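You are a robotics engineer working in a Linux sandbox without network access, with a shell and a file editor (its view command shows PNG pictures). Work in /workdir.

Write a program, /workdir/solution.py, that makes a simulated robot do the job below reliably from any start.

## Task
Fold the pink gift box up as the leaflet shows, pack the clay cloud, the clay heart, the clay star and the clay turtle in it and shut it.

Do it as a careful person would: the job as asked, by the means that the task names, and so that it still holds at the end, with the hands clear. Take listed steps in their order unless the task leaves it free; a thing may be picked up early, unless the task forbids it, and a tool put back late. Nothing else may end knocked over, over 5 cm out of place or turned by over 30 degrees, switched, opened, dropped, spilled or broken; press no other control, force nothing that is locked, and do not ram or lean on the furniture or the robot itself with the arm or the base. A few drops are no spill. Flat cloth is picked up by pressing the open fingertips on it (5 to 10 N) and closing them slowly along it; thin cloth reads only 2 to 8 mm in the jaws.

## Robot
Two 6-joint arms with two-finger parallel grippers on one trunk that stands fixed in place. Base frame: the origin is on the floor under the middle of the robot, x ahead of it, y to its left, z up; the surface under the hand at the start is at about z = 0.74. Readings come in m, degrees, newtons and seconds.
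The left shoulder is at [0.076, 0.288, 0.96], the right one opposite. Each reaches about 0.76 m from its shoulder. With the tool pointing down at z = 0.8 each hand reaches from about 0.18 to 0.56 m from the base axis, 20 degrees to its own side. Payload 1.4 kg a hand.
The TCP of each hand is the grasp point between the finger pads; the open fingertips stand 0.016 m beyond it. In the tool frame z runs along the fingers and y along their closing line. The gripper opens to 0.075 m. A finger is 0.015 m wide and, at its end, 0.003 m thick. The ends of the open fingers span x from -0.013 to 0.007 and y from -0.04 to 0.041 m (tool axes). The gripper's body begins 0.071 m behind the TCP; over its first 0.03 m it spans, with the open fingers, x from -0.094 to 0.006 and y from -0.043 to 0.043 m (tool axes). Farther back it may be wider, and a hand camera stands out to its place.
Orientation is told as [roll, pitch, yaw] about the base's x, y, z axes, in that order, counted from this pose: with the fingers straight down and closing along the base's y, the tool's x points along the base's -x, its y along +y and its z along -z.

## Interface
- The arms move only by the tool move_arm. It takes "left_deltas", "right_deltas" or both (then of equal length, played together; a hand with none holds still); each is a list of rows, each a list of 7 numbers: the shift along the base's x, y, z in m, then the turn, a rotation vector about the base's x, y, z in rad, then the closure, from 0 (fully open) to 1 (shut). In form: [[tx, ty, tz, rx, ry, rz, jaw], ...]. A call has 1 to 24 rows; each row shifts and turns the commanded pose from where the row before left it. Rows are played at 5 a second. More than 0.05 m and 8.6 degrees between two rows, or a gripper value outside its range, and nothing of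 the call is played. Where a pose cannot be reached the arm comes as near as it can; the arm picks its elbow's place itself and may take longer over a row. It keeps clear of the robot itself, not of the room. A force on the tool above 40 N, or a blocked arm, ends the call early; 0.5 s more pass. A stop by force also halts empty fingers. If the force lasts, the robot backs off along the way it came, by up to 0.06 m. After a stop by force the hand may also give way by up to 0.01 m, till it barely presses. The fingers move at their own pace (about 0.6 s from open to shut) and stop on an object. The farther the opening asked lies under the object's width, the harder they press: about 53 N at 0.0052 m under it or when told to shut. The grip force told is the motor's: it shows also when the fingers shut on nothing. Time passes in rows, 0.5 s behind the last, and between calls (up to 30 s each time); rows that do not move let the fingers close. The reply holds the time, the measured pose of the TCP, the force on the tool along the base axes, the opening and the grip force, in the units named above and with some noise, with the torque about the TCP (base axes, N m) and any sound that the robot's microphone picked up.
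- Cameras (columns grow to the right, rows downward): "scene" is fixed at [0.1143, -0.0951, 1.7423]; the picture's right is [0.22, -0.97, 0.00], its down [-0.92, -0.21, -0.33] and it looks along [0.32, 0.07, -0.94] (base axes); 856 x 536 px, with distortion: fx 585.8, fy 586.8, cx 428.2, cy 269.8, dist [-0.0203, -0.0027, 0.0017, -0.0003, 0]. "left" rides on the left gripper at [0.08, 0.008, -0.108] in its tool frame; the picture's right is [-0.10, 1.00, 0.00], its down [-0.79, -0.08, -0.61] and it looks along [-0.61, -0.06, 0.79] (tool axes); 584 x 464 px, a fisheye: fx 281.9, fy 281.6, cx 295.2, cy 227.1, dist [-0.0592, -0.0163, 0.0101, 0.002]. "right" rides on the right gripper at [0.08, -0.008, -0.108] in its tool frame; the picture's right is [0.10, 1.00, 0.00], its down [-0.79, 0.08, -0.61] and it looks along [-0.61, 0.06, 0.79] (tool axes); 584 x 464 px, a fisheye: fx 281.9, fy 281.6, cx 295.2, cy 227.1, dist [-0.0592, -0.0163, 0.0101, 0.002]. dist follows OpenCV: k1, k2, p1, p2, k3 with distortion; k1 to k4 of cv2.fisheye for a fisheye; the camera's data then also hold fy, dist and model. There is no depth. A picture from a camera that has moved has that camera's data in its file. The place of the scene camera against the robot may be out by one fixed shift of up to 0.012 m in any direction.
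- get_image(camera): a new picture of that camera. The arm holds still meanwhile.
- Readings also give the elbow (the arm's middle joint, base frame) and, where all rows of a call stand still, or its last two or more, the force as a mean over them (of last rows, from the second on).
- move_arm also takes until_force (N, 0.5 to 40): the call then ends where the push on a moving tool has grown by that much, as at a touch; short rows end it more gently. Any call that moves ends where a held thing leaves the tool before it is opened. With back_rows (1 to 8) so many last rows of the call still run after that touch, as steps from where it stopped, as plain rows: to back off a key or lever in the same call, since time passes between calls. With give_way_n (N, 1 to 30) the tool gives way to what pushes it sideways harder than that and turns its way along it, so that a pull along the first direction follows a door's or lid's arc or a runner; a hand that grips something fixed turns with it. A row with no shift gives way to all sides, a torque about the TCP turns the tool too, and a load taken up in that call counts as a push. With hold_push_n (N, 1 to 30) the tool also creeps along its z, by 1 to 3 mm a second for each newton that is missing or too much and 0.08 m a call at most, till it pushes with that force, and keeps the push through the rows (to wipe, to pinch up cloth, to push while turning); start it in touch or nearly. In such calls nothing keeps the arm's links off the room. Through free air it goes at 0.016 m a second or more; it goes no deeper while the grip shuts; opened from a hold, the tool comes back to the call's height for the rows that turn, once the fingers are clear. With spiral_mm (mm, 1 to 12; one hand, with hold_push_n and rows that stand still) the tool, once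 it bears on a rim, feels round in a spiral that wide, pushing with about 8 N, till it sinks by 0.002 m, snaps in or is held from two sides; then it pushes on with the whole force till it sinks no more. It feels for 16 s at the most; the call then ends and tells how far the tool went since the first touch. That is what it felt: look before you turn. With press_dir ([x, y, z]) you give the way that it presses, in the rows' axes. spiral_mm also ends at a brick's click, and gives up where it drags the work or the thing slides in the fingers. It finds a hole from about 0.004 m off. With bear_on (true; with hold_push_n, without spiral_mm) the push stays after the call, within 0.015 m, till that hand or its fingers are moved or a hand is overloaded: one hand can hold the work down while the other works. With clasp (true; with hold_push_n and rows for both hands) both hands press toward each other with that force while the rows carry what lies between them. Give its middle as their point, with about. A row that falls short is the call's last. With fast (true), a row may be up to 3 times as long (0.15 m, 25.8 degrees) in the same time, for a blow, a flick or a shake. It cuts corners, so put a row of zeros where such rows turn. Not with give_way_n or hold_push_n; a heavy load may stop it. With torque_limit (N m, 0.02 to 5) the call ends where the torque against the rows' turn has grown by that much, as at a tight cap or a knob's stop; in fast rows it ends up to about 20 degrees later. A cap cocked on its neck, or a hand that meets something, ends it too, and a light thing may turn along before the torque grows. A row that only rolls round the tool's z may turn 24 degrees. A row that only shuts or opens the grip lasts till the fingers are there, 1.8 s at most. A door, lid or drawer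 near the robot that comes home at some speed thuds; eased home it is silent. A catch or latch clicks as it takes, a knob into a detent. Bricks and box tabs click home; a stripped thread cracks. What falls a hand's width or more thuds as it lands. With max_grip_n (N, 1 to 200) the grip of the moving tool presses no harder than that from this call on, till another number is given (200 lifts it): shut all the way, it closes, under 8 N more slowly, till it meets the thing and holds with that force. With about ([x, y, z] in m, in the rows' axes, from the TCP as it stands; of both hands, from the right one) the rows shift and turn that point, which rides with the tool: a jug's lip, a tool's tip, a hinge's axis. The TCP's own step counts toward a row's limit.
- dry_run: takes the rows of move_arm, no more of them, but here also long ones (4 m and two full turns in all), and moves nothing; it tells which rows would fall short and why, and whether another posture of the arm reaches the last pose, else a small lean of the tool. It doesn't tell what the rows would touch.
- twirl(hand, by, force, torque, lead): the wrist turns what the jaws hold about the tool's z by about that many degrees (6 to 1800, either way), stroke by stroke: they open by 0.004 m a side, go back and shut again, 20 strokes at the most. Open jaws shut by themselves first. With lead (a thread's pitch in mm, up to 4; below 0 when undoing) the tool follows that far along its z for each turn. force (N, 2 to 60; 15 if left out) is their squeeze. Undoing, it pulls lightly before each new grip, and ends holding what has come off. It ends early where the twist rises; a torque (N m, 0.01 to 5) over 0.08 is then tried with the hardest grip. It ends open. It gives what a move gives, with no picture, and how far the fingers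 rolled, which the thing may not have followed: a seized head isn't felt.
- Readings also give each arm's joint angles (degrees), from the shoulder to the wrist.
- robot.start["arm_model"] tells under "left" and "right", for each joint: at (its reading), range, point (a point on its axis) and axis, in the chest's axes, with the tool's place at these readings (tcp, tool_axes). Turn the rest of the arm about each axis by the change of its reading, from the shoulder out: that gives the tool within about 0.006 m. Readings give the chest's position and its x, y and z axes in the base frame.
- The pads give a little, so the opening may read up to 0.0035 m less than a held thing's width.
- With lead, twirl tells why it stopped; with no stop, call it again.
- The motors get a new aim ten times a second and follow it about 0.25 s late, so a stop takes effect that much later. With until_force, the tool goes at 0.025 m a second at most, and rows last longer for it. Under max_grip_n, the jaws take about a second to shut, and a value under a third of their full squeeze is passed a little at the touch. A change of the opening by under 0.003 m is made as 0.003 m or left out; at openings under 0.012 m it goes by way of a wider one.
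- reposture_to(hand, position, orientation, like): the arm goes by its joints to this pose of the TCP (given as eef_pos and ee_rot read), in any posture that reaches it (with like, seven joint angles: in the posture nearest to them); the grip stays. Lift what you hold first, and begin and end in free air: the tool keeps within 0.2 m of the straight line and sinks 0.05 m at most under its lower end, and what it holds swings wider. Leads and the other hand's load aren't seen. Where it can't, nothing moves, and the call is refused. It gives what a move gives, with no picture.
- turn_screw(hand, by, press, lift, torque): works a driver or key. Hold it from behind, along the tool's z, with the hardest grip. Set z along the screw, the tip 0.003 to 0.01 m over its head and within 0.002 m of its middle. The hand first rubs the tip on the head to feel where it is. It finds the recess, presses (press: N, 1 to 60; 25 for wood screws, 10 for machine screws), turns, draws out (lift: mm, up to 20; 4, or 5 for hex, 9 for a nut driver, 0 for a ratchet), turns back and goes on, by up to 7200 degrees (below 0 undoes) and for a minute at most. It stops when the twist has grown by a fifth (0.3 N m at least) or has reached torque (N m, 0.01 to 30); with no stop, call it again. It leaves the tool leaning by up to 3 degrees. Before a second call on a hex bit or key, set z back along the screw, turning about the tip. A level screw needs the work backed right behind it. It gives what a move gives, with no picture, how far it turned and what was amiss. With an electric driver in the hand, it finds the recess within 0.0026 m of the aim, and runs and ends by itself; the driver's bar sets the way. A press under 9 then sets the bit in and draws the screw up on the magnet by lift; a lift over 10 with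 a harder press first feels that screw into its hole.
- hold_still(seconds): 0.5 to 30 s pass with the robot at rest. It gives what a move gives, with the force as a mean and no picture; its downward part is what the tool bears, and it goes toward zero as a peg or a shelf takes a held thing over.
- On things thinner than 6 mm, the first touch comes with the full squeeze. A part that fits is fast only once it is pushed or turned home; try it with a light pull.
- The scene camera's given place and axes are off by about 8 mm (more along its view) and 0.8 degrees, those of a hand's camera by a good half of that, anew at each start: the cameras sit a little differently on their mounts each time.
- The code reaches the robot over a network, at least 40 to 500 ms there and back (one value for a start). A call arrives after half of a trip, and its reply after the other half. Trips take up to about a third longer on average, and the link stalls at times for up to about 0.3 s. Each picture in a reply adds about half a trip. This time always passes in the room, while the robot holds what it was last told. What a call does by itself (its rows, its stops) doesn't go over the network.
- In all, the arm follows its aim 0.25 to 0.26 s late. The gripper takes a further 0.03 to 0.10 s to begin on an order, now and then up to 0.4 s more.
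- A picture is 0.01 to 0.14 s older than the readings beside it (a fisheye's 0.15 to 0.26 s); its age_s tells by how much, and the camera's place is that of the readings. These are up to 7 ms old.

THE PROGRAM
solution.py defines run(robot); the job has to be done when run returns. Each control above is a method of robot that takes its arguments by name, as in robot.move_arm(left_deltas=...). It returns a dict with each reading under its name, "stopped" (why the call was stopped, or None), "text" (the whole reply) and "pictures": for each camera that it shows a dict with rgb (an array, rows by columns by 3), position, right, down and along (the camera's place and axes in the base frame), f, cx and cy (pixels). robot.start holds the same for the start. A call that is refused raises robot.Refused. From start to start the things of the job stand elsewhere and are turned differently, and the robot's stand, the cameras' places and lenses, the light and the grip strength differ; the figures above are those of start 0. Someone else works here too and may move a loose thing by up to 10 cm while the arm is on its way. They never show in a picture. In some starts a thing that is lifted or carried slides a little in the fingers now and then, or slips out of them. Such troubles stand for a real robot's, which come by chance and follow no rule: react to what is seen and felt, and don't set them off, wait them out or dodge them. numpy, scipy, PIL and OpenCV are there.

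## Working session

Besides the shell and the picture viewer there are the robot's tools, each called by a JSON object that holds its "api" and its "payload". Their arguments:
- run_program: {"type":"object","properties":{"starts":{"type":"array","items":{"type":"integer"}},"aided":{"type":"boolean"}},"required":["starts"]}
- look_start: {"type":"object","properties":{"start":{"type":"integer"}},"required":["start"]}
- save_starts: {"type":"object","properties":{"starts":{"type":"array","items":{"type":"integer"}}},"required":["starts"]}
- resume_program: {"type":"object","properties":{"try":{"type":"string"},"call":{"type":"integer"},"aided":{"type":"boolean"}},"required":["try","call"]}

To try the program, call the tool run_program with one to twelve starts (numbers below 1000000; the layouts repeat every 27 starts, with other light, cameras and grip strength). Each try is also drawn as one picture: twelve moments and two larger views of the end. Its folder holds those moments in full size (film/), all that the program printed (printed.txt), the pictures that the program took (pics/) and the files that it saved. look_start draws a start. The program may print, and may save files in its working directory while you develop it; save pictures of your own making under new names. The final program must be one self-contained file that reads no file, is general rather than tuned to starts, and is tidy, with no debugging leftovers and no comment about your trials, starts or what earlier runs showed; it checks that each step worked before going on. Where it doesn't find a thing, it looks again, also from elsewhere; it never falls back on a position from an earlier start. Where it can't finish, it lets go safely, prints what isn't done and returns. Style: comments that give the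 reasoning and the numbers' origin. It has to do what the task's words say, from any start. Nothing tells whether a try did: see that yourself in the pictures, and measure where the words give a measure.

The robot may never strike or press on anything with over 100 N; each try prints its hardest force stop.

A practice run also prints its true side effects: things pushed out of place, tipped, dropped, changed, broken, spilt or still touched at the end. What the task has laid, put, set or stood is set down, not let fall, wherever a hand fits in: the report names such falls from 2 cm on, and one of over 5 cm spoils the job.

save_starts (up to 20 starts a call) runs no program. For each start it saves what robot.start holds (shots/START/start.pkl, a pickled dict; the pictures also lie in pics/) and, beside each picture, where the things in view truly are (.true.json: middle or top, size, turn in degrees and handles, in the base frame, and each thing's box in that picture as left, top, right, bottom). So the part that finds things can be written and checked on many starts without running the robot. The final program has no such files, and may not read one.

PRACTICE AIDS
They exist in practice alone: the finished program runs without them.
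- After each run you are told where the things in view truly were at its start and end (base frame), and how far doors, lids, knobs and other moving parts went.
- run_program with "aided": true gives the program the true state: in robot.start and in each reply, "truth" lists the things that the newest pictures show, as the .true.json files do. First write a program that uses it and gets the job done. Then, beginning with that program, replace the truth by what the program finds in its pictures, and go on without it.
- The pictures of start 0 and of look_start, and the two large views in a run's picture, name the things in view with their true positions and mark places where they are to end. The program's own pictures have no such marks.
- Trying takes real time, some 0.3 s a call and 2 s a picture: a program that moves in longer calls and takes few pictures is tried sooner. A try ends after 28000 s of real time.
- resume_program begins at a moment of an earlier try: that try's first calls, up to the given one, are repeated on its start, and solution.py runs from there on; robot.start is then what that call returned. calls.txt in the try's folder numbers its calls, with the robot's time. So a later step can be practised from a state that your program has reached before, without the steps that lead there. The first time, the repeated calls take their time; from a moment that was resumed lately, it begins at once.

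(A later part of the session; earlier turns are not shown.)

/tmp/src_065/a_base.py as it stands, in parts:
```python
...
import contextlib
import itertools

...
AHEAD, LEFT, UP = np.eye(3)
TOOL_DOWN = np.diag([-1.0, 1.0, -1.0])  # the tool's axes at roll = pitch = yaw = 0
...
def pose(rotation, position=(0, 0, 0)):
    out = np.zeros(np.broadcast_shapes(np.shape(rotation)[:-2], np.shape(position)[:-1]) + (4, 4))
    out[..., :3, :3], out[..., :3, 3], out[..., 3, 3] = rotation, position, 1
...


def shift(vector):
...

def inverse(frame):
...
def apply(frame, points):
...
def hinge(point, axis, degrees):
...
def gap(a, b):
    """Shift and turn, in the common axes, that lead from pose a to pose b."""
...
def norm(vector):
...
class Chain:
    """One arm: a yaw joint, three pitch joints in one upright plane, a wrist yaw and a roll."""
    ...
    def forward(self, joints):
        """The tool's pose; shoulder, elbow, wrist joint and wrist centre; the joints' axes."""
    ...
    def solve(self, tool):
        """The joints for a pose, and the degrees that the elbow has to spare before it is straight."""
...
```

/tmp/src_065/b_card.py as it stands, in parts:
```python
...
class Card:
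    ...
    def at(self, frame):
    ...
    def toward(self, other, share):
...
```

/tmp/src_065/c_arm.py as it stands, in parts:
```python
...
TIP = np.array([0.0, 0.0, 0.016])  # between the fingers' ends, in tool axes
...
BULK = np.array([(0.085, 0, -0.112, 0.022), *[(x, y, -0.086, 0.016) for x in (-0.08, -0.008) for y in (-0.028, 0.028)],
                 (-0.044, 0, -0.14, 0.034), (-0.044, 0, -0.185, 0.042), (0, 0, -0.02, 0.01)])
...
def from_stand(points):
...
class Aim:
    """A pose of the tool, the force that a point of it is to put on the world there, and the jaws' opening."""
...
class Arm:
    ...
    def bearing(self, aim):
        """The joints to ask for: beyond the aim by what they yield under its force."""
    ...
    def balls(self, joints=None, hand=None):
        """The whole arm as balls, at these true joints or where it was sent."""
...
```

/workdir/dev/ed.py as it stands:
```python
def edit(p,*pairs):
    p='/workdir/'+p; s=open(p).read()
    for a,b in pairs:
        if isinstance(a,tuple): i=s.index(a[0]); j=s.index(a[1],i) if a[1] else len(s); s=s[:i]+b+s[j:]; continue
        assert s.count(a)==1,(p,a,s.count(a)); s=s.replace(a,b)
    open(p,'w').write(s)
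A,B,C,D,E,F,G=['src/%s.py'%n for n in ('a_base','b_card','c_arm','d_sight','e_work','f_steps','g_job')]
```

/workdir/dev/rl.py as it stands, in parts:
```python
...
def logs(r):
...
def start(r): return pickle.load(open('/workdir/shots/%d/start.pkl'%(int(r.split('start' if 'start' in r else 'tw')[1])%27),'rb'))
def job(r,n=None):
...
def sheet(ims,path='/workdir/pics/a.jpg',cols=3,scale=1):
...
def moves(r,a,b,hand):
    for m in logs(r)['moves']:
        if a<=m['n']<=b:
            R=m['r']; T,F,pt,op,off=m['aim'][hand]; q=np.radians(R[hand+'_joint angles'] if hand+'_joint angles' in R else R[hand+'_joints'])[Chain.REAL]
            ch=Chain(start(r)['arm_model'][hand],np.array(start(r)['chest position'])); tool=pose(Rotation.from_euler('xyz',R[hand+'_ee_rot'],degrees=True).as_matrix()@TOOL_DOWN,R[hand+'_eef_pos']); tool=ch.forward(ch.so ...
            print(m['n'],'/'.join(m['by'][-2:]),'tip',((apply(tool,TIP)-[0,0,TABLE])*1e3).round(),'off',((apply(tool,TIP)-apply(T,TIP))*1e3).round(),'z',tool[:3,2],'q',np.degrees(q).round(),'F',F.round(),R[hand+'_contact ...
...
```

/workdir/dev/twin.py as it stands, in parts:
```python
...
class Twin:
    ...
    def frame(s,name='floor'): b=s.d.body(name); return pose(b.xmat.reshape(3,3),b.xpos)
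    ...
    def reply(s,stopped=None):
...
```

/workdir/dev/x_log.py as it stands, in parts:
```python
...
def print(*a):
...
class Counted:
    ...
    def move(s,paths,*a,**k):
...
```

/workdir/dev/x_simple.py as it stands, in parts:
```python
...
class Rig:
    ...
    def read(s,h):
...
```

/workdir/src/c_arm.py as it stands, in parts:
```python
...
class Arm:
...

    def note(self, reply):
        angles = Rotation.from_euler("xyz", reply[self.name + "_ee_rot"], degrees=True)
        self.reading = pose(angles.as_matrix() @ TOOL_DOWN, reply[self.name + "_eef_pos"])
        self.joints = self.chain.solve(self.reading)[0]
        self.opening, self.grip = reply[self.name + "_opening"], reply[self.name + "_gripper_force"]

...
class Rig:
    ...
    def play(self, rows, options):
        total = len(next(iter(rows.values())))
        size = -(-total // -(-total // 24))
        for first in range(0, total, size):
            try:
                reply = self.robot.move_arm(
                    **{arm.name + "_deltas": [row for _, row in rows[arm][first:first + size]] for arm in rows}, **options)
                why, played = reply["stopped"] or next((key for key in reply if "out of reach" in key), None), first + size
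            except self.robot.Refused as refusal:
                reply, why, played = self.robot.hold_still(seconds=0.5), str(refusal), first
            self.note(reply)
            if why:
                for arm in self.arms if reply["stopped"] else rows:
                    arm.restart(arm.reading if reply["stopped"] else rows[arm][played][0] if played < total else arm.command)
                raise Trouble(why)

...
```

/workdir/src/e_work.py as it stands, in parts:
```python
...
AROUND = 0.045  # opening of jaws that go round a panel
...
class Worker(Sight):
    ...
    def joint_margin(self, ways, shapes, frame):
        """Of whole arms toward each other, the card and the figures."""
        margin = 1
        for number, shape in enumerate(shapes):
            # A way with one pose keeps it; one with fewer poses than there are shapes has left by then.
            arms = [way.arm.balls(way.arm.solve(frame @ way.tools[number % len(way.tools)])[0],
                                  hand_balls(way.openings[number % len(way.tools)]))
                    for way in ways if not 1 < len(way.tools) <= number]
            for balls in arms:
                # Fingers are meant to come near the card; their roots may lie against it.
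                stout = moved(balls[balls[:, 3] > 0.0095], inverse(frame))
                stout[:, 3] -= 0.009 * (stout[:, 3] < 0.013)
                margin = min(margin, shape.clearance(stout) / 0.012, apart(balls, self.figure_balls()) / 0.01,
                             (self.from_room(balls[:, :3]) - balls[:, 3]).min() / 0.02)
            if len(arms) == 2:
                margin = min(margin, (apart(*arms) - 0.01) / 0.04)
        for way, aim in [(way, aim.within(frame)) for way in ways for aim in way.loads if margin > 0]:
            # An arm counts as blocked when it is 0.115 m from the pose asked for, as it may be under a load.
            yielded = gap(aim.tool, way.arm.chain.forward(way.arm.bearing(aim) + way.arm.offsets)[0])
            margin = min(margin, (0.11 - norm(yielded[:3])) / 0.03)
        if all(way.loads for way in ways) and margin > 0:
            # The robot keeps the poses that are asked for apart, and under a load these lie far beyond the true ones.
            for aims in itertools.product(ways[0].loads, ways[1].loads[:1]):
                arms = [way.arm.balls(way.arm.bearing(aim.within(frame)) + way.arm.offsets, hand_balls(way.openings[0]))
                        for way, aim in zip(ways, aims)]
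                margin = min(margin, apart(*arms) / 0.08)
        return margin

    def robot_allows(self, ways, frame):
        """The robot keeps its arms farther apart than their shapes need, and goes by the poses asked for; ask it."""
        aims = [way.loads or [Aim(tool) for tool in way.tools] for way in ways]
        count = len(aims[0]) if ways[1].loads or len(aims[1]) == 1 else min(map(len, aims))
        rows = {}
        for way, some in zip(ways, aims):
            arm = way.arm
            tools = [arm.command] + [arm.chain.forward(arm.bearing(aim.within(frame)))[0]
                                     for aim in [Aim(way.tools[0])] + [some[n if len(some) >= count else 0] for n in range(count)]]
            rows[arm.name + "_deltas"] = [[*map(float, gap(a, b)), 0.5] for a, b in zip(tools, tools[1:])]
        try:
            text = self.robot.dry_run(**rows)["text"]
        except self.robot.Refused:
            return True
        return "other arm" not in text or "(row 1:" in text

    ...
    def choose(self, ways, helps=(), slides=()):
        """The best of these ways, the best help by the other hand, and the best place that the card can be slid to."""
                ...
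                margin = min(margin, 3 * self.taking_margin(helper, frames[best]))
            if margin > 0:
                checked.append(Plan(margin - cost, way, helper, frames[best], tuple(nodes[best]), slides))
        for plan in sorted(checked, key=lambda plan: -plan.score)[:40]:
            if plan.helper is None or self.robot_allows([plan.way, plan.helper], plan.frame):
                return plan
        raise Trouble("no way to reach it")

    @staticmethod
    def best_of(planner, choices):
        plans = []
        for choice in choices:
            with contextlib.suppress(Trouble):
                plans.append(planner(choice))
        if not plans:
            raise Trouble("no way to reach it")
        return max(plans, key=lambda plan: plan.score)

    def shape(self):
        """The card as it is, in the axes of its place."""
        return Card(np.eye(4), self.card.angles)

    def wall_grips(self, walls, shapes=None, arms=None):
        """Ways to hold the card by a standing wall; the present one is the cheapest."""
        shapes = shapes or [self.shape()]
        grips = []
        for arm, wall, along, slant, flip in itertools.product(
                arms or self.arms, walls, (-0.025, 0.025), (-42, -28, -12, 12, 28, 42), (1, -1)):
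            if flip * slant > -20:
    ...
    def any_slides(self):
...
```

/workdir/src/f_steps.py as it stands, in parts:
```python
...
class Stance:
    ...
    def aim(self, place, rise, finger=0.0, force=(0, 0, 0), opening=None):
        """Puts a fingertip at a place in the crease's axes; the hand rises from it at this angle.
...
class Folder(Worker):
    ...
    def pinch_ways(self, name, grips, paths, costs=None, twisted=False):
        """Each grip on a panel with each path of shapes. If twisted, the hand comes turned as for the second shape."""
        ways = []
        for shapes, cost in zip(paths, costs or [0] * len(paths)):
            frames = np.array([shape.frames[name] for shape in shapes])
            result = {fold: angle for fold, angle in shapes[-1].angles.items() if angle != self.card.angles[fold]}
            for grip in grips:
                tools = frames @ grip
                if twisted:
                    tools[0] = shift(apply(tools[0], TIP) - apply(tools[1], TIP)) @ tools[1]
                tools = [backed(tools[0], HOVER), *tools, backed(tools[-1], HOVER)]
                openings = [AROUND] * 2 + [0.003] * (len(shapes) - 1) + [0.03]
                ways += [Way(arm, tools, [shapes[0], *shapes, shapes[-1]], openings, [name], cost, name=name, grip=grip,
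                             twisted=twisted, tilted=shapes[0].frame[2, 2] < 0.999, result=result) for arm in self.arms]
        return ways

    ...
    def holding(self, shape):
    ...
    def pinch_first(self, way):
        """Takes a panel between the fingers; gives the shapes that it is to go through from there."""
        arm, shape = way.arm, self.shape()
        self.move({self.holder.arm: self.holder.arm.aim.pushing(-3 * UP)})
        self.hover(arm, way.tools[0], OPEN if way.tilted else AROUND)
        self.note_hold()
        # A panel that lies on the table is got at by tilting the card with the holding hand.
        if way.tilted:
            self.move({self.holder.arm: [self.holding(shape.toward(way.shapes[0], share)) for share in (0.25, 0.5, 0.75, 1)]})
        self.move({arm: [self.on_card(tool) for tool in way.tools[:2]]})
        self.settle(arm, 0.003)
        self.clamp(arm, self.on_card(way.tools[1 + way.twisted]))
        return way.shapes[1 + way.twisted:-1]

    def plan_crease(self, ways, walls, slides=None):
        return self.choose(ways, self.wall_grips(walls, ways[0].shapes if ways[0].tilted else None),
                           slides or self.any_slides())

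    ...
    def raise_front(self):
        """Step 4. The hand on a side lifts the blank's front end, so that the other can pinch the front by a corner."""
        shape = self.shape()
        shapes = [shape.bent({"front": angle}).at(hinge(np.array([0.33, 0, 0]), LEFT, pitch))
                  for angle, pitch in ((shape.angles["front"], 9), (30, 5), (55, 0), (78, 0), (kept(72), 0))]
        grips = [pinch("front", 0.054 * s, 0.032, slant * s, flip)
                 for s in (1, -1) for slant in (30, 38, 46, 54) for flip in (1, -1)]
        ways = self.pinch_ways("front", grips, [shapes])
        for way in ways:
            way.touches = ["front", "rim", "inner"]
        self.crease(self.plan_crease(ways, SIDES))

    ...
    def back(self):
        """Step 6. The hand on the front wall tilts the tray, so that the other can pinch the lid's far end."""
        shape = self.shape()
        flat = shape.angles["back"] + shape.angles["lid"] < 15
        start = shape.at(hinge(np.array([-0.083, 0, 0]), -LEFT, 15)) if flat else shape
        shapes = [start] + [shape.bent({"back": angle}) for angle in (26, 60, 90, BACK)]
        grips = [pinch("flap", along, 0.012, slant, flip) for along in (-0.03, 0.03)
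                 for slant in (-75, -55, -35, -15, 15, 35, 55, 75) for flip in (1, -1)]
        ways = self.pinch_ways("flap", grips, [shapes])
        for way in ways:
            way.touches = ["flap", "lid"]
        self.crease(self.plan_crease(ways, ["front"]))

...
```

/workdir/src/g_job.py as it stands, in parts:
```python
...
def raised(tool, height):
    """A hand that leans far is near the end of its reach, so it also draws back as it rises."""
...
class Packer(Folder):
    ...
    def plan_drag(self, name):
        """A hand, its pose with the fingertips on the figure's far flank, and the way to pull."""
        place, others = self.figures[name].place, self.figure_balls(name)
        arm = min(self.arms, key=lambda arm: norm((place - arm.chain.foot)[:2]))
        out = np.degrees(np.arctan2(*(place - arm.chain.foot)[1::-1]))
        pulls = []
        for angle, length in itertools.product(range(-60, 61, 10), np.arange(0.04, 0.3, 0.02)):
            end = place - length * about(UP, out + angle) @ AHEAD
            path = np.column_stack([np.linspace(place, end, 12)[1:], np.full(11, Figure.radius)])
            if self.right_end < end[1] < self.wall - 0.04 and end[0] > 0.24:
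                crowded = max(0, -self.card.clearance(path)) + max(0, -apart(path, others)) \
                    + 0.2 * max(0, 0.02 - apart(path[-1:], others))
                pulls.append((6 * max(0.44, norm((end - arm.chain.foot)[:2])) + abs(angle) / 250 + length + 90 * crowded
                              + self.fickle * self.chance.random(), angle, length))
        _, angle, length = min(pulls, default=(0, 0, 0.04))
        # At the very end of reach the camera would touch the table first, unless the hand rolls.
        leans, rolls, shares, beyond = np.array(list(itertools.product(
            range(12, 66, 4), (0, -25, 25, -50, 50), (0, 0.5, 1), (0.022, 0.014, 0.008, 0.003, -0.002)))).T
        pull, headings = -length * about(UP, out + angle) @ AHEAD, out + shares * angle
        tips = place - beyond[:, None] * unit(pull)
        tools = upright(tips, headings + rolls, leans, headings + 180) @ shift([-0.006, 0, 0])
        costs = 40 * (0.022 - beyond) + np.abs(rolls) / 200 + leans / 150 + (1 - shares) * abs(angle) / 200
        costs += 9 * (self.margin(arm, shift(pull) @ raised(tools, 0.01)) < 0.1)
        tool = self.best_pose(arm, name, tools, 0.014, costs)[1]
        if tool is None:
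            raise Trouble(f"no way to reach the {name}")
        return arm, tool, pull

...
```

```bash
cd /workdir; cat > /tmp/e.py <<'E'
exec(open('/workdir/dev/ed.py').read())
edit(C,(("                why, played = reply[\"stopped\"] or","            except self.robot.Refused"),
"""                why, played = reply["stopped"] or self.shortfall(reply, rows), first + size
"""),
("""    def note(self, reply):
        self.heard""","""    @staticmethod
    def shortfall(reply, arms):
        \"\"\"Tells of rows that fell short by much. The soft arm bears a small shortfall, which is made up in free air.\"\"\"
        for arm in arms:
            for key, text in reply.items():
                if key.startswith(arm.name + " hand out of reach"):
                    arm.doubts = [1, 1 / 2, 1 / 3]
                    if max(map(float, re.findall(r"short by ([\\d.]+) m", text)), default=1) > 0.015:
                        return key
        return None

    def note(self, reply):
        self.heard"""))
edit(E,("""            yielded = gap(aim.tool, way.arm.chain.forward(way.arm.bearing(aim) + way.arm.offsets)[0])
            margin = min(margin, (0.11 - norm(yielded[:3])) / 0.03)
""","""            asked = way.arm.chain.forward(way.arm.bearing(aim) + way.arm.offsets)[0]
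            margin = min(margin, (0.11 - norm(gap(aim.tool, asked)[:3])) / 0.03,
                         (from_stand(apply(asked, BULK[:, :3])) - BULK[:, 3]).min() / 0.025)
"""))
E
python /tmp/e.py; sed -n 1,20p src/a_base.py | grep import; sed -i 's/^import itertools$/import itertools\nimport re/' src/a_base.py; python - <<'E'
exec(open('dev/rl.py').read())
for r,n,h in (('065_start24',403,'right'),('065_start14',228,'left'),('065_start12',672,'left')):
    S=job(r,n); m=[m for m in logs(r)['moves'] if m['n']==n][0]; T,F,pt,op,off=m['aim'][h]; a=getattr(S,h); a.offsets=off
    if not F.any(): print('noF')
    q=a.bearing(Aim(T,F,pt)); t=a.chain.forward(q)[0]; B=apply(t,BULK[:,:3]); d=from_stand(B)-BULK[:,3]; print(r,F,(d*1e3).round(),B[d.argmin()],np.degrees(q).round()); b=a.balls(q); d=from_stand(b[:,:3])-b[:,3]; print('   arm',d[-13:].round(3))
E
for x in 6:389 21:451 21:486 14:438 14:475; do s=${x%:*}; n=${x#*:}; grep -B6 "   at $n " runs/065_start$s/log.txt | grep "plan\|look\|peek" | cut -c1-170; done; echo; grep -h -A6 "STEP.*raising the front" runs/065_start{7,10,12,17,18,24,25,8}/log.txt | grep "clamp.*tilt [1-9]" | cut -c1-150
```

```text
import collections
import contextlib
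import itertools
import cv2
import numpy as np
from scipy import ndimage
from scipy.spatial.distance import cdist
from scipy.spatial.transform import Rotation
065_start24 [  0.   0. -20.] [-18. 138. 155.  70.  88.  89.  76.  85.] [ 0.18 -0.13  0.82] [ 28.  30. 137.   8.  95.  46.]
   arm [-0.02  0.1   0.16  0.22  0.17  0.13  0.08  0.05  0.07  0.07  0.13  0.15  0.15]
065_start14 [ -3.78  -4.4  -23.29] [ 27.  61. 102.  47.  89.  22. -16. 115.] [ 0.21 -0.    0.83] [-63.  52. 124. -25.  59.  17.]
   arm [ 0.03  0.07  0.11  0.15  0.1   0.06  0.01 -0.03 -0.02 -0.01  0.02  0.03  0.03]
065_start12 [-1.48 -0.23 -2.5 ] [-78.  93.  74.  28.  10.  17.  -4.  37.] [0.12 0.26 0.84] [  3.   1. 165.  -4.  92. -18.]
   arm [-0.08  0.12  0.19  0.25  0.21  0.16  0.12  0.07  0.03 -0.01  0.06  0.08  0.07]
   plan front right [  0.47  -0.02 103.76] score 0.41 ('right side', 0.15) 5.0s
   look 375 l ok 66/7 [2 5 1] 
   peek 378 clamp [2 5 1] tilt 0 back=4 lbe=90 lfe=84 ls=90 rbe=88 rfe=84 rs=85
   look 384 r ok 89/7 [4 4 1] 
   peek 388 clamp [ -8 -18  -3] tilt 12 back=8 lbe=90 lfe=84 ls=89 rbe=88 rfe=84 rs=77
   plan front right [  0.39  -0.11 104.24] score 0.39 ('right side', 0) 5.3s
   look 447 r ok 116/2 [ -9 -13  -4] 
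   peek 450 clamp [ -2 -20  -5] tilt 11 back=6 front=-7 lbe=88 lfe=84 ls=84 rbe=89 rfe=84 rs=76 rim=-3
   plan front right [  0.39  -0.12 103.91] score 0.27 ('left side', 0.15) 4.1s
   look 475 l ok 116/1 [ -6 -13  -2] 
   peek 477 clamp [ -6 -13  -2] tilt 0 lbe=88 lfe=84 ls=84 rbe=89 rfe=84 rs=88
   look 482 r ok 115/4 [ -9 -12  -2] 
   peek 485 clamp [  2 -33  -2] tilt 8 back=3 front=-8 lbe=88 lfe=84 ls=78 rbe=89 rfe=84 rs=88
   peek 416 clamp [-9 21  3] tilt 0 back=3 lbe=91 lfe=81 ls=73 rbe=90 rfe=83 rs=88
   look 426 r ok 105/5 [-10  22   3] 
   peek 428 clamp [-10  22   3] tilt 0 back=3 lbe=91 lfe=81 ls=73 rbe=90 rfe=83 rs=88
   look 433 l ok 102/1 [-8 19  3] 
   peek 437 clamp [-5 24  4] tilt 13 back=7 front=-7 lbe=91 lfe=81 ls=62 rbe=89 rfe=83 rs=88 rim=-3
   plan front left [   0.44   -0.16 -113.24] score 0.42 ('left side', 0.15) 3.1s
   look 462 r ok 88/6 [-7 19  3] 
   peek 464 clamp [-7 19  3] tilt 0 back=4 lbe=91 lfe=81 ls=74 rbe=89 rfe=83 rs=88
   look 470 l ok 89/2 [-5 14  1] 
   peek 474 clamp [-1 20  3] tilt 15 back=10 front=-8 inner=-3 lbe=91 lfe=81 ls=62 rbe=89 rfe=83 rs=87 rim=-4

   peek 308 clamp [-4 -1  1] tilt 12 back=6 lbe=88 lfe=83 ls=76 rbe=89 rfe=83 rs=80
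   peek 325 clamp [ 3 -1  0] tilt 10 back=5 lbe=89 lfe=84 ls=83 rbe=90 rfe=83 rs=80
   peek 425 clamp [21 -2  2] tilt 12 back=6 lbe=88 lfe=84 ls=76 rbe=89 rfe=84 rs=83
   peek 424 clamp [ 4 -3  1] tilt 10 lbe=90 lfe=83 ls=82 rbe=87 rfe=84 rs=85
   peek 369 clamp [-19 -12  -2] tilt 10 back=5 lbe=89 lfe=83 ls=82 rbe=88 rfe=83 rs=76
   peek 383 clamp [10  8  3] tilt 11 back=5 lbe=90 lfe=83 ls=79 rbe=89 rfe=84 rs=83
   peek 408 clamp [-6  8  0] tilt 11 lbe=90 lfe=84 ls=88 rbe=90 rfe=83 rs=83
   peek 348 clamp [-9  1 -2] tilt 12 back=6 lbe=89 lfe=82 ls=85 rbe=89 rfe=83 rs=72
```

```bash
cd /workdir; python - <<'E'
exec(open('dev/rl.py').read())
ims=[]
for s,n in ((6,388),(21,450),(21,485),(14,437),(7,308),(10,325)):
    r='065_start%d'%s; L=logs(r); e=[e for e in L['looks'] if e['n']==n][0]; im=cv2.imread(e['file']); cv2.putText(im,'%d:%d'%(s,n),(4,18),0,.6,(0,255,255),2); ims.append(im[:400,40:560])
    m=[m for m in L['moves'] if m['n']<n][-3:]
    for x in m:
        print(s,x['n'],x['by'][-1],*[(h[0],((apply((t:=Chain(start(r)['arm_model'][h],np.array(start(r)['chest position'])).forward(Chain(start(r)['arm_model'][h],np.array(start(r)['chest position'])).solve(pose(Rotation.from_euler('xyz',x['r'][h+'_ee_rot'],degrees=True).as_matrix()@TOOL_DOWN,x['r'][h+'_eef_pos']))[0]+x['aim'][h][4])[0]),TIP)-apply(x['aim'][h][0],TIP))*1e3).round().astype(int).tolist(),np.degrees(norm(gap(t,x['aim'][h][0])[3:])).round(1).item()) for h in ('left','right')]) if x is m[-1] or x is m[0] else 0
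sheet(ims,cols=3,scale=.8)
E
```

```text
6 385 pinch_first ('l', [-3, 2, -12], 1.4) ('r', [-3, -1, 1], 0.5)
6 387 settle ('l', [8, 16, -14], 3.2) ('r', [0, -1, -1], 0.3)
21 446 wait ('l', [3, -2, 2], 0.7) ('r', [3, 0, 0], 0.4)
21 449 pinch_first ('l', [0, 4, -9], 1.4) ('r', [0, 0, 0], 0.8)
21 481 wait ('l', [1, -2, 1], 0.4) ('r', [2, -2, 0], 0.6)
21 484 pinch_first ('l', [-5, 13, -18], 4.3) ('r', [0, 0, 0], 0.8)
14 434 pinch_first ('l', [-1, 1, 0], 1.0) ('r', [-3, -2, -6], 1.4)
14 436 settle ('l', [2, 0, 2], 0.8) ('r', [-2, -2, -6], 1.4)
7 304 wait ('l', [-1, -2, 1], 0.6) ('r', [-1, -2, -3], 0.6)
7 307 pinch_first ('l', [-1, -1, 1], 0.3) ('r', [-2, -2, -6], 0.9)
10 321 wait ('l', [0, 0, 0], 0.2) ('r', [1, 0, 0], 0.5)
10 324 pinch_first ('l', [-4, 2, -9], 1.2) ('r', [0, 0, 2], 0.5)
```

View /workdir/pics/a.jpg

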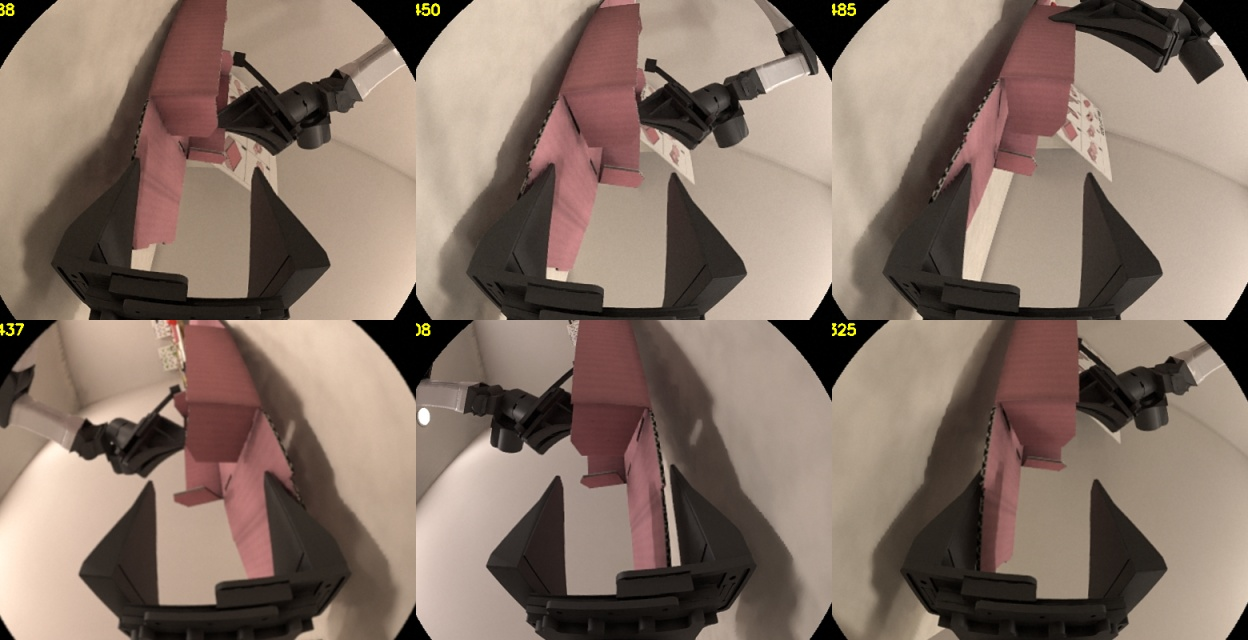

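```bash
cd /workdir; cat > /tmp/e.py <<'E'
exec(open('/workdir/dev/ed.py').read())
edit(F,("twisted=twisted, tilted=shapes[0].frame[2, 2] < 0.999, result=result)","twisted=twisted, lifted=None, result=result)"),
("OPEN if way.tilted else AROUND","OPEN if way.lifted else AROUND"),
("""        if way.tilted:
            self.move({self.holder.arm: [self.holding(shape.toward(way.shapes[0], share))""","""        if way.lifted:
            self.move({self.holder.arm: [self.holding(shape.toward(way.lifted, share))"""),
("""        return self.choose(ways, self.wall_grips(walls, ways[0].shapes if ways[0].tilted else None),
                           slides or self.any_slides())""","""        shapes = ways[0].lifted and [ways[0].lifted, *ways[0].shapes[1:]]
        return self.choose(ways, self.wall_grips(walls, shapes), slides or self.any_slides())"""),
("""            way.touches = ["front", "rim", "inner"]
""","""            # The held side and the arm yield, so that the corner hangs some 0.035 m low; that takes 5 degrees more.
            way.touches, way.lifted = ["front", "rim", "inner"], shape.at(hinge(np.array([0.33, 0, 0]), LEFT, 9 + 5))
"""),
("""            way.touches = ["flap", "lid"]
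""","""            way.touches, way.lifted = ["flap", "lid"], start if flat else None
"""))
edit(G,("itertools.product(range(-60, 61, 10), np.arange(0.04, 0.3, 0.02))","itertools.product(range(-170, 181, 10), np.arange(0.04, 0.3, 0.02))"),
("""                pulls.append((6 * max(0.44, norm((end - arm.chain.foot)[:2])) + abs(angle) / 250 + length + 90 * crowded
                              + self.fickle * self.chance.random(), angle, length))""",
"""                # An upright hand reaches 0.44 m with ease, and keeps off the stand from x = 0.3 on.
                amiss = max(0, norm((end - arm.chain.foot)[:2]) - 0.44) + 3 * max(0, 0.3 - end[0])
                pulls.append((6 * amiss + abs(angle) / 250 + length + 90 * crowded + self.fickle * self.chance.random(),
                              angle, length))"""),
("costs += 9 * (self.margin(arm, shift(pull) @ raised(tools, 0.01)) < 0.1)","costs[self.margin(arm, shift(pull) @ raised(tools, 0.01)) < 0] = np.inf"))
E
python /tmp/e.py; for s in 17 21; do sed -n '/raising the first side/,/folding 4/p' runs/065_start$s/log.txt | grep -v "figs\|rebase\|   at \|!!" | cut -c1-130 | head -32; done
```

```text
STEP 148 t=327 raising the first side
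   plan left side left [  0.31  -0.11 -15.65] score 0.46 (None, 0.04) 3.3s
   look 153 l ok 127/2 [-2  4  0] 
   look 156 r ok 126/2 [-2  5  0] 
Trouble in raising the first side: the blank slips off the finger
   look 184 s ok 175/10 x11 [0 4 0] 
   look 192 rls ok 500/45 x11 [0 4 1] 
  state [  0.312  -0.107 -15.496] ls=30 rs=4
STEP 192 t=438 raising the first side
   plan right side right [ 0.41 -0.13 -5.5 ] score 0.78 (None, 0.04) 8.8s
   look 196 l ok 130/9 [0 4 0] 
   look 202 l ok 144/1 [0 5 1] 
  state [  0.383  -0.123 -14.358] ls=29 rs=4
STEP 202 t=464 raising the first side
   plan right side right [  0.38  -0.12 -14.36] score 0.42 (None, 0.0) 1.7s
   look 207 l ok 92/0 [0 4 1] 
   peek 211 clamp [-1  3  1] tilt 9 ls=9 rs=5
Trouble in raising the first side: the right hand has no hold of the card
   look 223 s ok 212/0 x11 [0 5 0] 
   look 231 rls ok 590/0 x11 [0 5 0] 
  state [  0.384  -0.113 -15.849] ls=20 rs=4
STEP 231 t=531 raising the first side
   plan right side right [  0.38  -0.11 -15.85] score -0.26 (None, 0.0) 4.0s
   look 235 l ok 101/0 [0 4 0] 
   peek 239 clamp [0 1 0] tilt 9 ls=9 rs=5
   plan  right [ 0.4  -0.13 -5.89] score 0.81 None 0.0s
   peek 248 dwell [-3  0  1] tilt 0 ls=21 rbe=-28 rfe=-28 rs=148
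  state [ 0.404 -0.134 -5.89 ] ls=20 rs=90 rfe=-10 rbe=-10
STEP 250 t=589 raising the left side
   plan left side left [ 0.4  -0.13 -5.89] score 0.96 ('right side', 0) 3.4s
   look 255 l ok 108/5 [-2  2  1] 
   peek 257 clamp [-2  2  1] tilt 1 ls=21 rbe=-12 rfe=-12 rs=90
STEP 155 t=289 raising the first side
   plan right side right [ 0.36 -0.13  5.23] score 0.92 (None, 0.08) 5.7s
   look 160 r ok 123/1 [-10 -10  -2] 
   look 163 l ok 142/2 [-10 -11  -2] 
Trouble in raising the first side: the blank slips off the finger
   look 191 s ok 181/26 x55 [ -6 -10  -2] rs=33-30
   look 199 rls ok 561/27 x11 [ -7 -10  -2] 
  state [ 0.35  -0.131  4.734] ls=6 rs=33
STEP 199 t=390 raising the first side
   plan left side left [ 0.35 -0.13  4.73] score 0.18 (None, 0.0) 3.2s
   look 203 r ok 147/1 [ -8 -10  -2] 
   peek 207 clamp [-9 -7 -2] tilt 16 back=5 ls=8 rs=16
Trouble in raising the first side: the left hand has no hold of the card
   look 216 s ok 189/22 x11 [ -7 -11  -2] 
   look 224 rls ok 562/24 x11 [ -7 -11  -2] 
  state [ 0.353 -0.136  6.106] ls=6 rs=24
STEP 224 t=438 raising the first side
   plan left side left [ 0.35 -0.14  6.11] score -0.07 (None, 0.04) 5.0s
   look 228 r ok 127/1 [ -8 -10  -2] 
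   peek 232 clamp [-9 -7 -2] tilt 16 back=5 ls=8 rs=16
Trouble in raising the first side: no way to reach it
   look 244 s ok 185/20 x11 [ -8 -10  -2] 
   look 252 rls ok 560/21 x11 [ -9 -11  -2] 
  state [ 0.353 -0.149  6.106] ls=26 rs=25
STEP 252 t=493 raising the first side
   plan left side left [ 0.35 -0.15  6.11] score -0.11 (None, 0.04) 2.8s
   plan right side right [ 0.35 -0.15  6.11] score 0.79 (None, 0.0) 1.0s
   look 257 l ok 79/0 [ -9 -11  -2] 
Trouble in raising the first side: stopped in row 6 (left hand): the force on the tool passed its limit at 40 N (the readings are 
   look 265 s ok 183/26 x11 [ -9 -11  -2] 
   look 273 rls ok 557/27 x11 [ -9 -11  -2] 
  state [ 0.349 -0.139  4.604] ls=20 rs=25
```

```bash
cd /workdir; python - <<'E'
exec(open('dev/rl.py').read())
import re
for s in (6,7,10,12,15,17,18,21,24,25,8,14):
    r='065_start%d'%s; L=logs(r); M=L['moves']
    for i,m in enumerate(M):
        if m['by'][-2:]==['first_side','press'] and M[i+1]['by'][-1]!='press':
            h=[h for h in ('left','right') if m['aim'][h][1][2]<-10]
            if not h: continue
            h=h[0]; ch=Chain(start(r)['arm_model'][h],np.array(start(r)['chest position'])); B=inverse(m['card'][0]); out=[]
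            k=next((j for j in range(i,len(M)) if 'prop_up' in M[j]['by'] and 'prop_up' not in M[j+1]['by']),i)
            for x in (m,M[min(i+3,k)],M[min(i+4,k)]):
                R=x['r']; t=pose(Rotation.from_euler('xyz',R[h+'_ee_rot'],degrees=True).as_matrix()@TOOL_DOWN,R[h+'_eef_pos']); t=B@ch.forward(ch.solve(t)[0]+x['aim'][h][4])[0]
                sg=np.sign(t[1,3]); c=apply(t,TIP+np.outer([-.009,.006],AHEAD)); out.append((c[:,1]*sg*1e3-76.5).round().astype(int).tolist())
            print(s,m['n'],h[0],'corners(-x,+x) beyond crease',*out,'z out %.2f'%(t[1,2]*sg),'x out %.2f'%(t[1,0]*sg))
ims=[]
for s,n in ((17,211),(21,207)):
    e=[e for e in logs('065_start%d'%s)['looks'] if e['n']==n][0]; ims.append(cv2.imread(e['file'])[:380,40:560])
sheet(ims,cols=2,scale=.9)
E
```

```text
6 179 l corners(-x,+x) beyond crease [25, 15] [24, 14] [25, 15] z out -0.39 x out -0.65
7 145 r corners(-x,+x) beyond crease [28, 18] [26, 16] [26, 16] z out -0.27 x out -0.66
10 139 l corners(-x,+x) beyond crease [18, 18] [16, 16] [17, 17] z out -0.39 x out -0.00
12 142 l corners(-x,+x) beyond crease [20, 20] [18, 18] [19, 19] z out -0.39 x out -0.00
15 168 l corners(-x,+x) beyond crease [24, 14] [23, 13] [23, 13] z out -0.39 x out -0.65
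17 157 r corners(-x,+x) beyond crease [27, 16] [26, 15] [26, 16] z out -0.19 x out -0.69
17 208 l corners(-x,+x) beyond crease [14, 14] [14, 14] [14, 14] z out 0.00 x out 0.00
17 236 l corners(-x,+x) beyond crease [25, 10] [25, 10] [25, 10] z out 0.01 x out -1.00
18 179 l corners(-x,+x) beyond crease [23, 13] [23, 13] [23, 13] z out -0.19 x out -0.69
21 164 l corners(-x,+x) beyond crease [25, 15] [23, 13] [23, 13] z out -0.39 x out -0.65
21 204 r corners(-x,+x) beyond crease [4, 15] [4, 15] [4, 15] z out -0.00 x out 0.72
21 229 r corners(-x,+x) beyond crease [20, 10] [20, 10] [20, 10] z out 0.16 x out -0.69
21 258 l corners(-x,+x) beyond crease [16, 16] [16, 16] [16, 16] z out -0.00 x out -0.00
21 279 l corners(-x,+x) beyond crease [9, 19] [9, 19] [9, 19] z out -0.14 x out 0.69
24 191 r corners(-x,+x) beyond crease [19, 19] [17, 17] [17, 17] z out -0.38 x out -0.00
25 163 l corners(-x,+x) beyond crease [23, 14] [22, 12] [22, 12] z out -0.39 x out -0.65
25 208 r corners(-x,+x) beyond crease [9, 20] [9, 20] [9, 20] z out 0.01 x out 0.71
8 175 r corners(-x,+x) beyond crease [15, 15] [14, 15] [16, 16] z out -0.28 x out 0.04
14 202 r corners(-x,+x) beyond crease [21, 22] [20, 20] [20, 21] z out -0.26 x out 0.03
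```

View /workdir/pics/a.jpg

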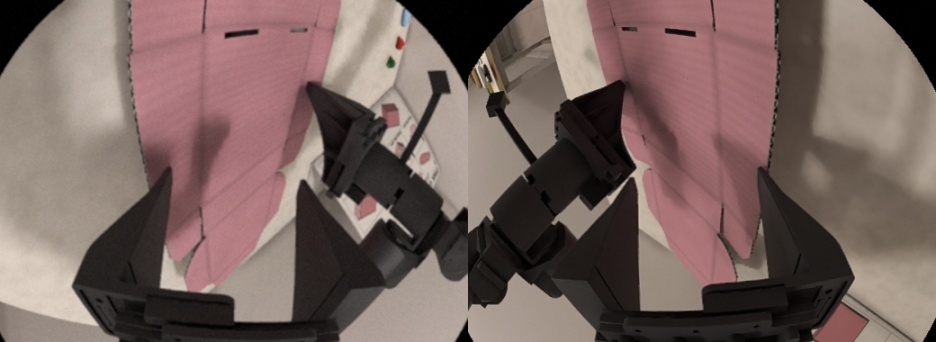

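```bash
cd /workdir; for f in runs/065_start*/log.txt runs/063_start*/log.txt; do sed -n '/raising the first side/,/folding 4/p' $f | awk -v f=${f:5:11} '/^STEP/{n++; if(n>1&&st)exit} /plan .* side/&&!a{a=$2} /peek.*(dwell|clamp)/&&k<2{k++; sub(/.*(dwell|clamp) \[[^]]*\]/,""); gsub(/[lr][bf]e=[-0-9]+ ?/,""); o=o" |"$0} /Trouble/{o=o" TROUBLE"; st=1} /state/&&k{sub(/.*\]/,""); gsub(/[lr][bf]e=[-0-9]+ ?/,""); o=o" =>"$0; st=1} END{if(a)print f,a,o}'; done
```

```text
065_start10 right  | tilt 49 back=19 ls=48 lw=4 lid=6 rs=61 | tilt 18 back=6 ls=18 rs=34 => ls=24 rs=90 
065_start12 right  | tilt 51 back=21 ls=51 lw=5 rs=30 | tilt 18 back=6 ls=18 rs=14 => ls=24 rs=90 
065_start14 left  | tilt 48 back=18 ls=66 rs=48 | tilt 18 back=6 ls=37 rs=18 TROUBLE => ls=72 rs=19
065_start15 right  | tilt 56 back=24 ls=56 rs=17 | tilt 21 back=8 ls=21 rs=6 => ls=24 rs=90 
065_start17 left  TROUBLE
065_start18 left  | tilt 53 back=18 ls=52 rs=20 | tilt 18 back=6 ls=18 rs=8 => ls=24 rs=90 
065_start21 right  TROUBLE
065_start24 left  | tilt 48 back=18 front=8 ls=58 rs=48 rw=5 | tilt 17 back=6 front=3 ls=32 rs=17 => ls=90 rs=24
065_start25 right  TROUBLE
065_start6/ right  | tilt 53 back=22 ls=52 rs=15 | tilt 18 back=7 ls=18 => ls=24 rs=90 
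065_start7/ left  | tilt 51 back=20 ls=28 lid=7 rs=50 rw=5 | tilt 16 back=6 ls=13 rs=16 => ls=90 rs=24
065_start8/ left  | tilt 50 back=20 ls=26 rs=50 | tilt 14 back=5 ls=11 rs=14 => ls=90 rs=24
063_start0/ left  | tilt 46 back=15 ls=45 rs=61 | tilt 13 back=4 ls=14 rs=34 => ls=24 rs=90
063_start1/ left  TROUBLE
063_start13 left  TROUBLE
063_start16 left  | tilt 50 back=20 ls=50 rs=29 | tilt 18 back=6 ls=18 rs=14 => ls=24 rs=90
063_start19 left  | tilt 45 back=15 inner=-4 ls=68 rs=44 rim=-4 | tilt 10 ls=38 rs=10 => ls=90 rs=24
063_start20 left  | tilt 49 back=19 front=8 ls=52 rs=49 | tilt 19 back=6 front=3 ls=27 rs=19 => ls=90 rs=24
063_start5/ left  | tilt 52 back=22 ls=18 rs=52 | tilt 19 back=7 ls=7 rs=19 => ls=90 rs=24
063_start8/ left  | tilt 59 back=25 ls=18 rs=58 | tilt 23 back=8 ls=8 rs=23 => ls=90 rs=24
```

```bash
cd /workdir; sed -n 105,146p src/a_base.py; sed -n '/shutting the lid/,$p' runs/065_start25/log.txt | cut -c1-170; sed -n '/shutting the lid/,$p' runs/065_start10/log.txt | grep -v "^  [ F]*File\|^    " | cut -c1-170 | head -14
```

```text
    def forward(self, joints):
        """The tool's pose; shoulder, elbow, wrist joint and wrist centre; the joints' axes."""
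        sin, cos = np.sin(joints)[..., None], np.cos(joints)[..., None]
        out = cos[..., 0, :] * AHEAD + sin[..., 0, :] * LEFT
        across = cos[..., 0, :] * LEFT - sin[..., 0, :] * AHEAD
        pitches = np.exp(-1j * np.cumsum(joints[..., 1:4], -1))
        flat = self.shoulder + (self.links * pitches) @ np.triu(np.ones((3, 4)), 1)
        points = self.foot + flat.real[..., None] * out[..., None, :] + flat.imag[..., None] * UP
        fifth = pitches[..., 2:].real * out + pitches[..., 2:].imag * UP
        straight = pitches[..., 2:].real * UP - pitches[..., 2:].imag * out
        z = straight * sin[..., 4, :] + across * cos[..., 4, :]
        side = straight * cos[..., 4, :] - across * sin[..., 4, :]
        rotation = np.stack([cos[..., 5, :] * fifth - sin[..., 5, :] * side,
                             -sin[..., 5, :] * fifth - cos[..., 5, :] * side, z], -1)
        tool = pose(rotation, points[..., 3, :] - rotation @ self.wrist)
        return tool, points, np.stack([UP + 0 * z, across, across, across, fifth, z], -2)

    def solve(self, tool):
        """The joints for a pose, and the degrees that the elbow has to spare before it is straight."""
        wrist = apply(tool, self.wrist) - self.foot
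        yaw = np.arctan2(wrist[..., 1], wrist[..., 0])
        level = (tool[..., 0, :3] + 1j * tool[..., 1, :3]) * np.exp(-1j * yaw)[..., None]
        out, across, up = level.real, level.imag, tool[..., 2, :3]  # of the tool's three axes
        pitch = np.pi - np.arctan2(out[..., 2], -up[..., 2])
        fifth = np.cos(pitch)[..., None] * out - np.sin(pitch)[..., None] * up  # in tool axes
        span = norm(wrist[..., :2]) + 1j * wrist[..., 2] - self.links[2] * np.exp(-1j * pitch) - self.shoulder
        upper, lower = np.abs(self.links[:2])
        cosine = (abs(span) ** 2 - upper ** 2 - lower ** 2) / (2 * upper * lower)
        bend = np.arccos(np.clip(cosine, -1, 1))
        rise = np.angle(span) + np.angle(upper + lower * np.exp(1j * bend))
        second = np.angle(self.links[0]) - rise
        third = np.angle(self.links[1]) - (rise - bend) - second
        joints = np.stack([yaw, second, third, pitch - second - third, np.arccos(np.clip(across[..., 2], -1, 1)),
                           np.arctan2(-fifth[..., 1], fifth[..., 0])], -1)
        return joints, np.degrees(2 * (0.97 - cosine))

    def jacobian(self, joints, point):
        """How a point of the tool moves with each joint (6 x 3); times a force, the motors' torques."""
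        _, points, axes = self.forward(joints)
        return np.cross(axes, point - np.array([self.foot, *points, points[3]]))

STEP 667 t=1537 shutting the lid
   plan  left [ 0.4   0.1  95.95] score 0.51 ('front', 0.15) 4.8s
   look 672 r ok 171/9 [-3  7  1] 
   peek 674 clamp [-3  7  1] tilt 0 flap=74 front=89 inner=89 lbe=89 lfe=90 ls=90 rbe=90 rfe=90 rs=90 rim=90
   look 680 l ok 142/12 [-6  9  2] rim=92-7
   peek 698 dwell [-8 16  0] tilt 0 flap=88 front=89 inner=89 lfe=90 ls=90 lw=92 lid=92 rs=90 rw=93 rim=91
   look 701 s ok 161/0 x15 [-2  8  1] flap=90-17
   look 709 rls ok 437/13 x15 [-3  6  1] 
  state [ 0.411  0.077 97.306] front=89 rim=86 inner=90 back=87 lid=88 flap=90 ls=89 lfe=92 lbe=89 lw=92 rs=91 rfe=85 rbe=90 rw=91
STEP 709 t=1643 None
The box is folded, packed and shut.
STEP 704 t=1400 shutting the lid
   plan  left [ 0.44 -0.02 72.44] score 0.76 ('front', 0.15) 3.6s
   look 709 r ok 126/12 [0 7 2] front=89-6
   peek 711 clamp [0 7 2] tilt 0 back=25 front=89 inner=90 lbe=88 lfe=90 ls=89 lw=92 rbe=89 rs=91 rim=89
   look 716 l ok 129/6 [0 6 0] tilt 5 front=90-6
   !! 724 {'stopped': 'stopped in row 3 (left hand): the held thing left the tool; the commanded pose is now the measured one'}
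Trouble in shutting the lid: stopped in row 3 (left hand): the held thing left the tool; the commanded pose is now the measured one
   at 724 [('shut', 1993), ('park', 1402), ('travel', 1396), ('move', 563), ('play', 590)]
   look 732 s BAD 95/48 x105 [27 71 -8] flap=89-17 lid=6+22
   look 740 rls ok 548/12 x105 [-2  5  1] 
  state [ 0.404 -0.087 81.361] front=89 rim=90 inner=90 back=40 lid=8 flap=87 ls=88 lfe=90 lbe=90 lw=92 rs=92 rfe=90 rbe=90 rw=91
STEP 740 t=1477 shutting the lid
   plan  left [ 0.4  -0.11 71.36] score 0.57 ('front', 0.15) 17.5s
   look 744 r ok 112/10 [-2  5  2] 
```

```bash
cd /workdir; grep "peek.*move\|peek.*dwell" runs/064_start13/log.txt | tail -17 | sed -E 's/(front|inner|l[bf]e|r[bf]e|[lr]s|rim)=[0-9]+ ?//g; s/   peek //; s/move//' | paste - - ; python - <<'E'
exec(open('dev/rl.py').read())
for r in ['064_start13']+['065_start%d'%s for s in (12,17,18,8,25,10)]:
    M=[m for m in logs(r)['moves'] if m['by'][-2:]==['shut','loosely']]; h=[h for h in ('left','right') if M[0]['aim'][h][3]>.02][0]
    print(r,h[0],' '.join('%.0f/%.0f'%(m['r'][h+'_opening']*1e3,m['r'][h+'_gripper_force']) for m in M))
E
```

```text
603 dwell [-2  2  1] tilt 1 flap=123 lw=93 rw=92 	614  [-7 11  1] tilt 1 flap=71 lw=93 
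620  [-11  12   2] tilt 1 flap=71 lw=93 lid=22 rw=92 	622  [-11  12   2] tilt 1 flap=123 lw=93 lid=20 rw=92 
624  [-10  14   2] tilt 0 flap=130 lw=93 lid=19 rw=92 	630  [-14  17  -1] tilt 0 back=90 flap=134 lw=93 lid=24 rw=92 
632  [-14  18  -1] tilt 0 back=90 flap=134 lw=93 lid=32 rw=92 	634  [-14  18  -1] tilt 0 flap=134 lw=93 lid=41 rw=92 
636  [-14  18  -1] tilt 0 flap=134 lw=93 lid=49 rw=92 	638  [-14  18  -1] tilt 0 flap=134 lw=93 lid=59 rw=92 
640  [-13  17   0] tilt 0 flap=134 lw=92 lid=73 rw=92 	642  [-12  16   0] tilt 0 flap=95 lw=92 lid=84 rw=92 
644  [-12  17   0] tilt 0 flap=88 lw=92 lid=92 rw=92 	646 dwell [-12  17   0] tilt 0 flap=88 lw=92 lid=92 rw=92 
064_start13 l 55/1 46/9 40/11 40/10 40/10 39/10 39/10 39/10 70/0 74/0
065_start12 l 48/6 46/9 44/8 43/11 42/10 42/10 42/10 42/10 72/0 72/0
065_start17 l 54/1 46/8 42/8 42/8 42/8 42/8 42/9 42/10 72/0 75/0
065_start18 l 54/1 48/12 42/10 42/10 42/10 42/9 42/9 42/9 72/0 75/0
065_start8 l 48/7 47/8 41/11 40/9 39/13 39/12 39/11 39/11 67/0 73/0
065_start25 l 56/0 44/9 39/11 39/12 38/10 38/10 38/9 38/10 69/0 75/0
065_start10 l 66/7 54/7 52/8 50/8 43/10 43/9 43/8 43/7 43/8 43/8 71/0 74/0
```

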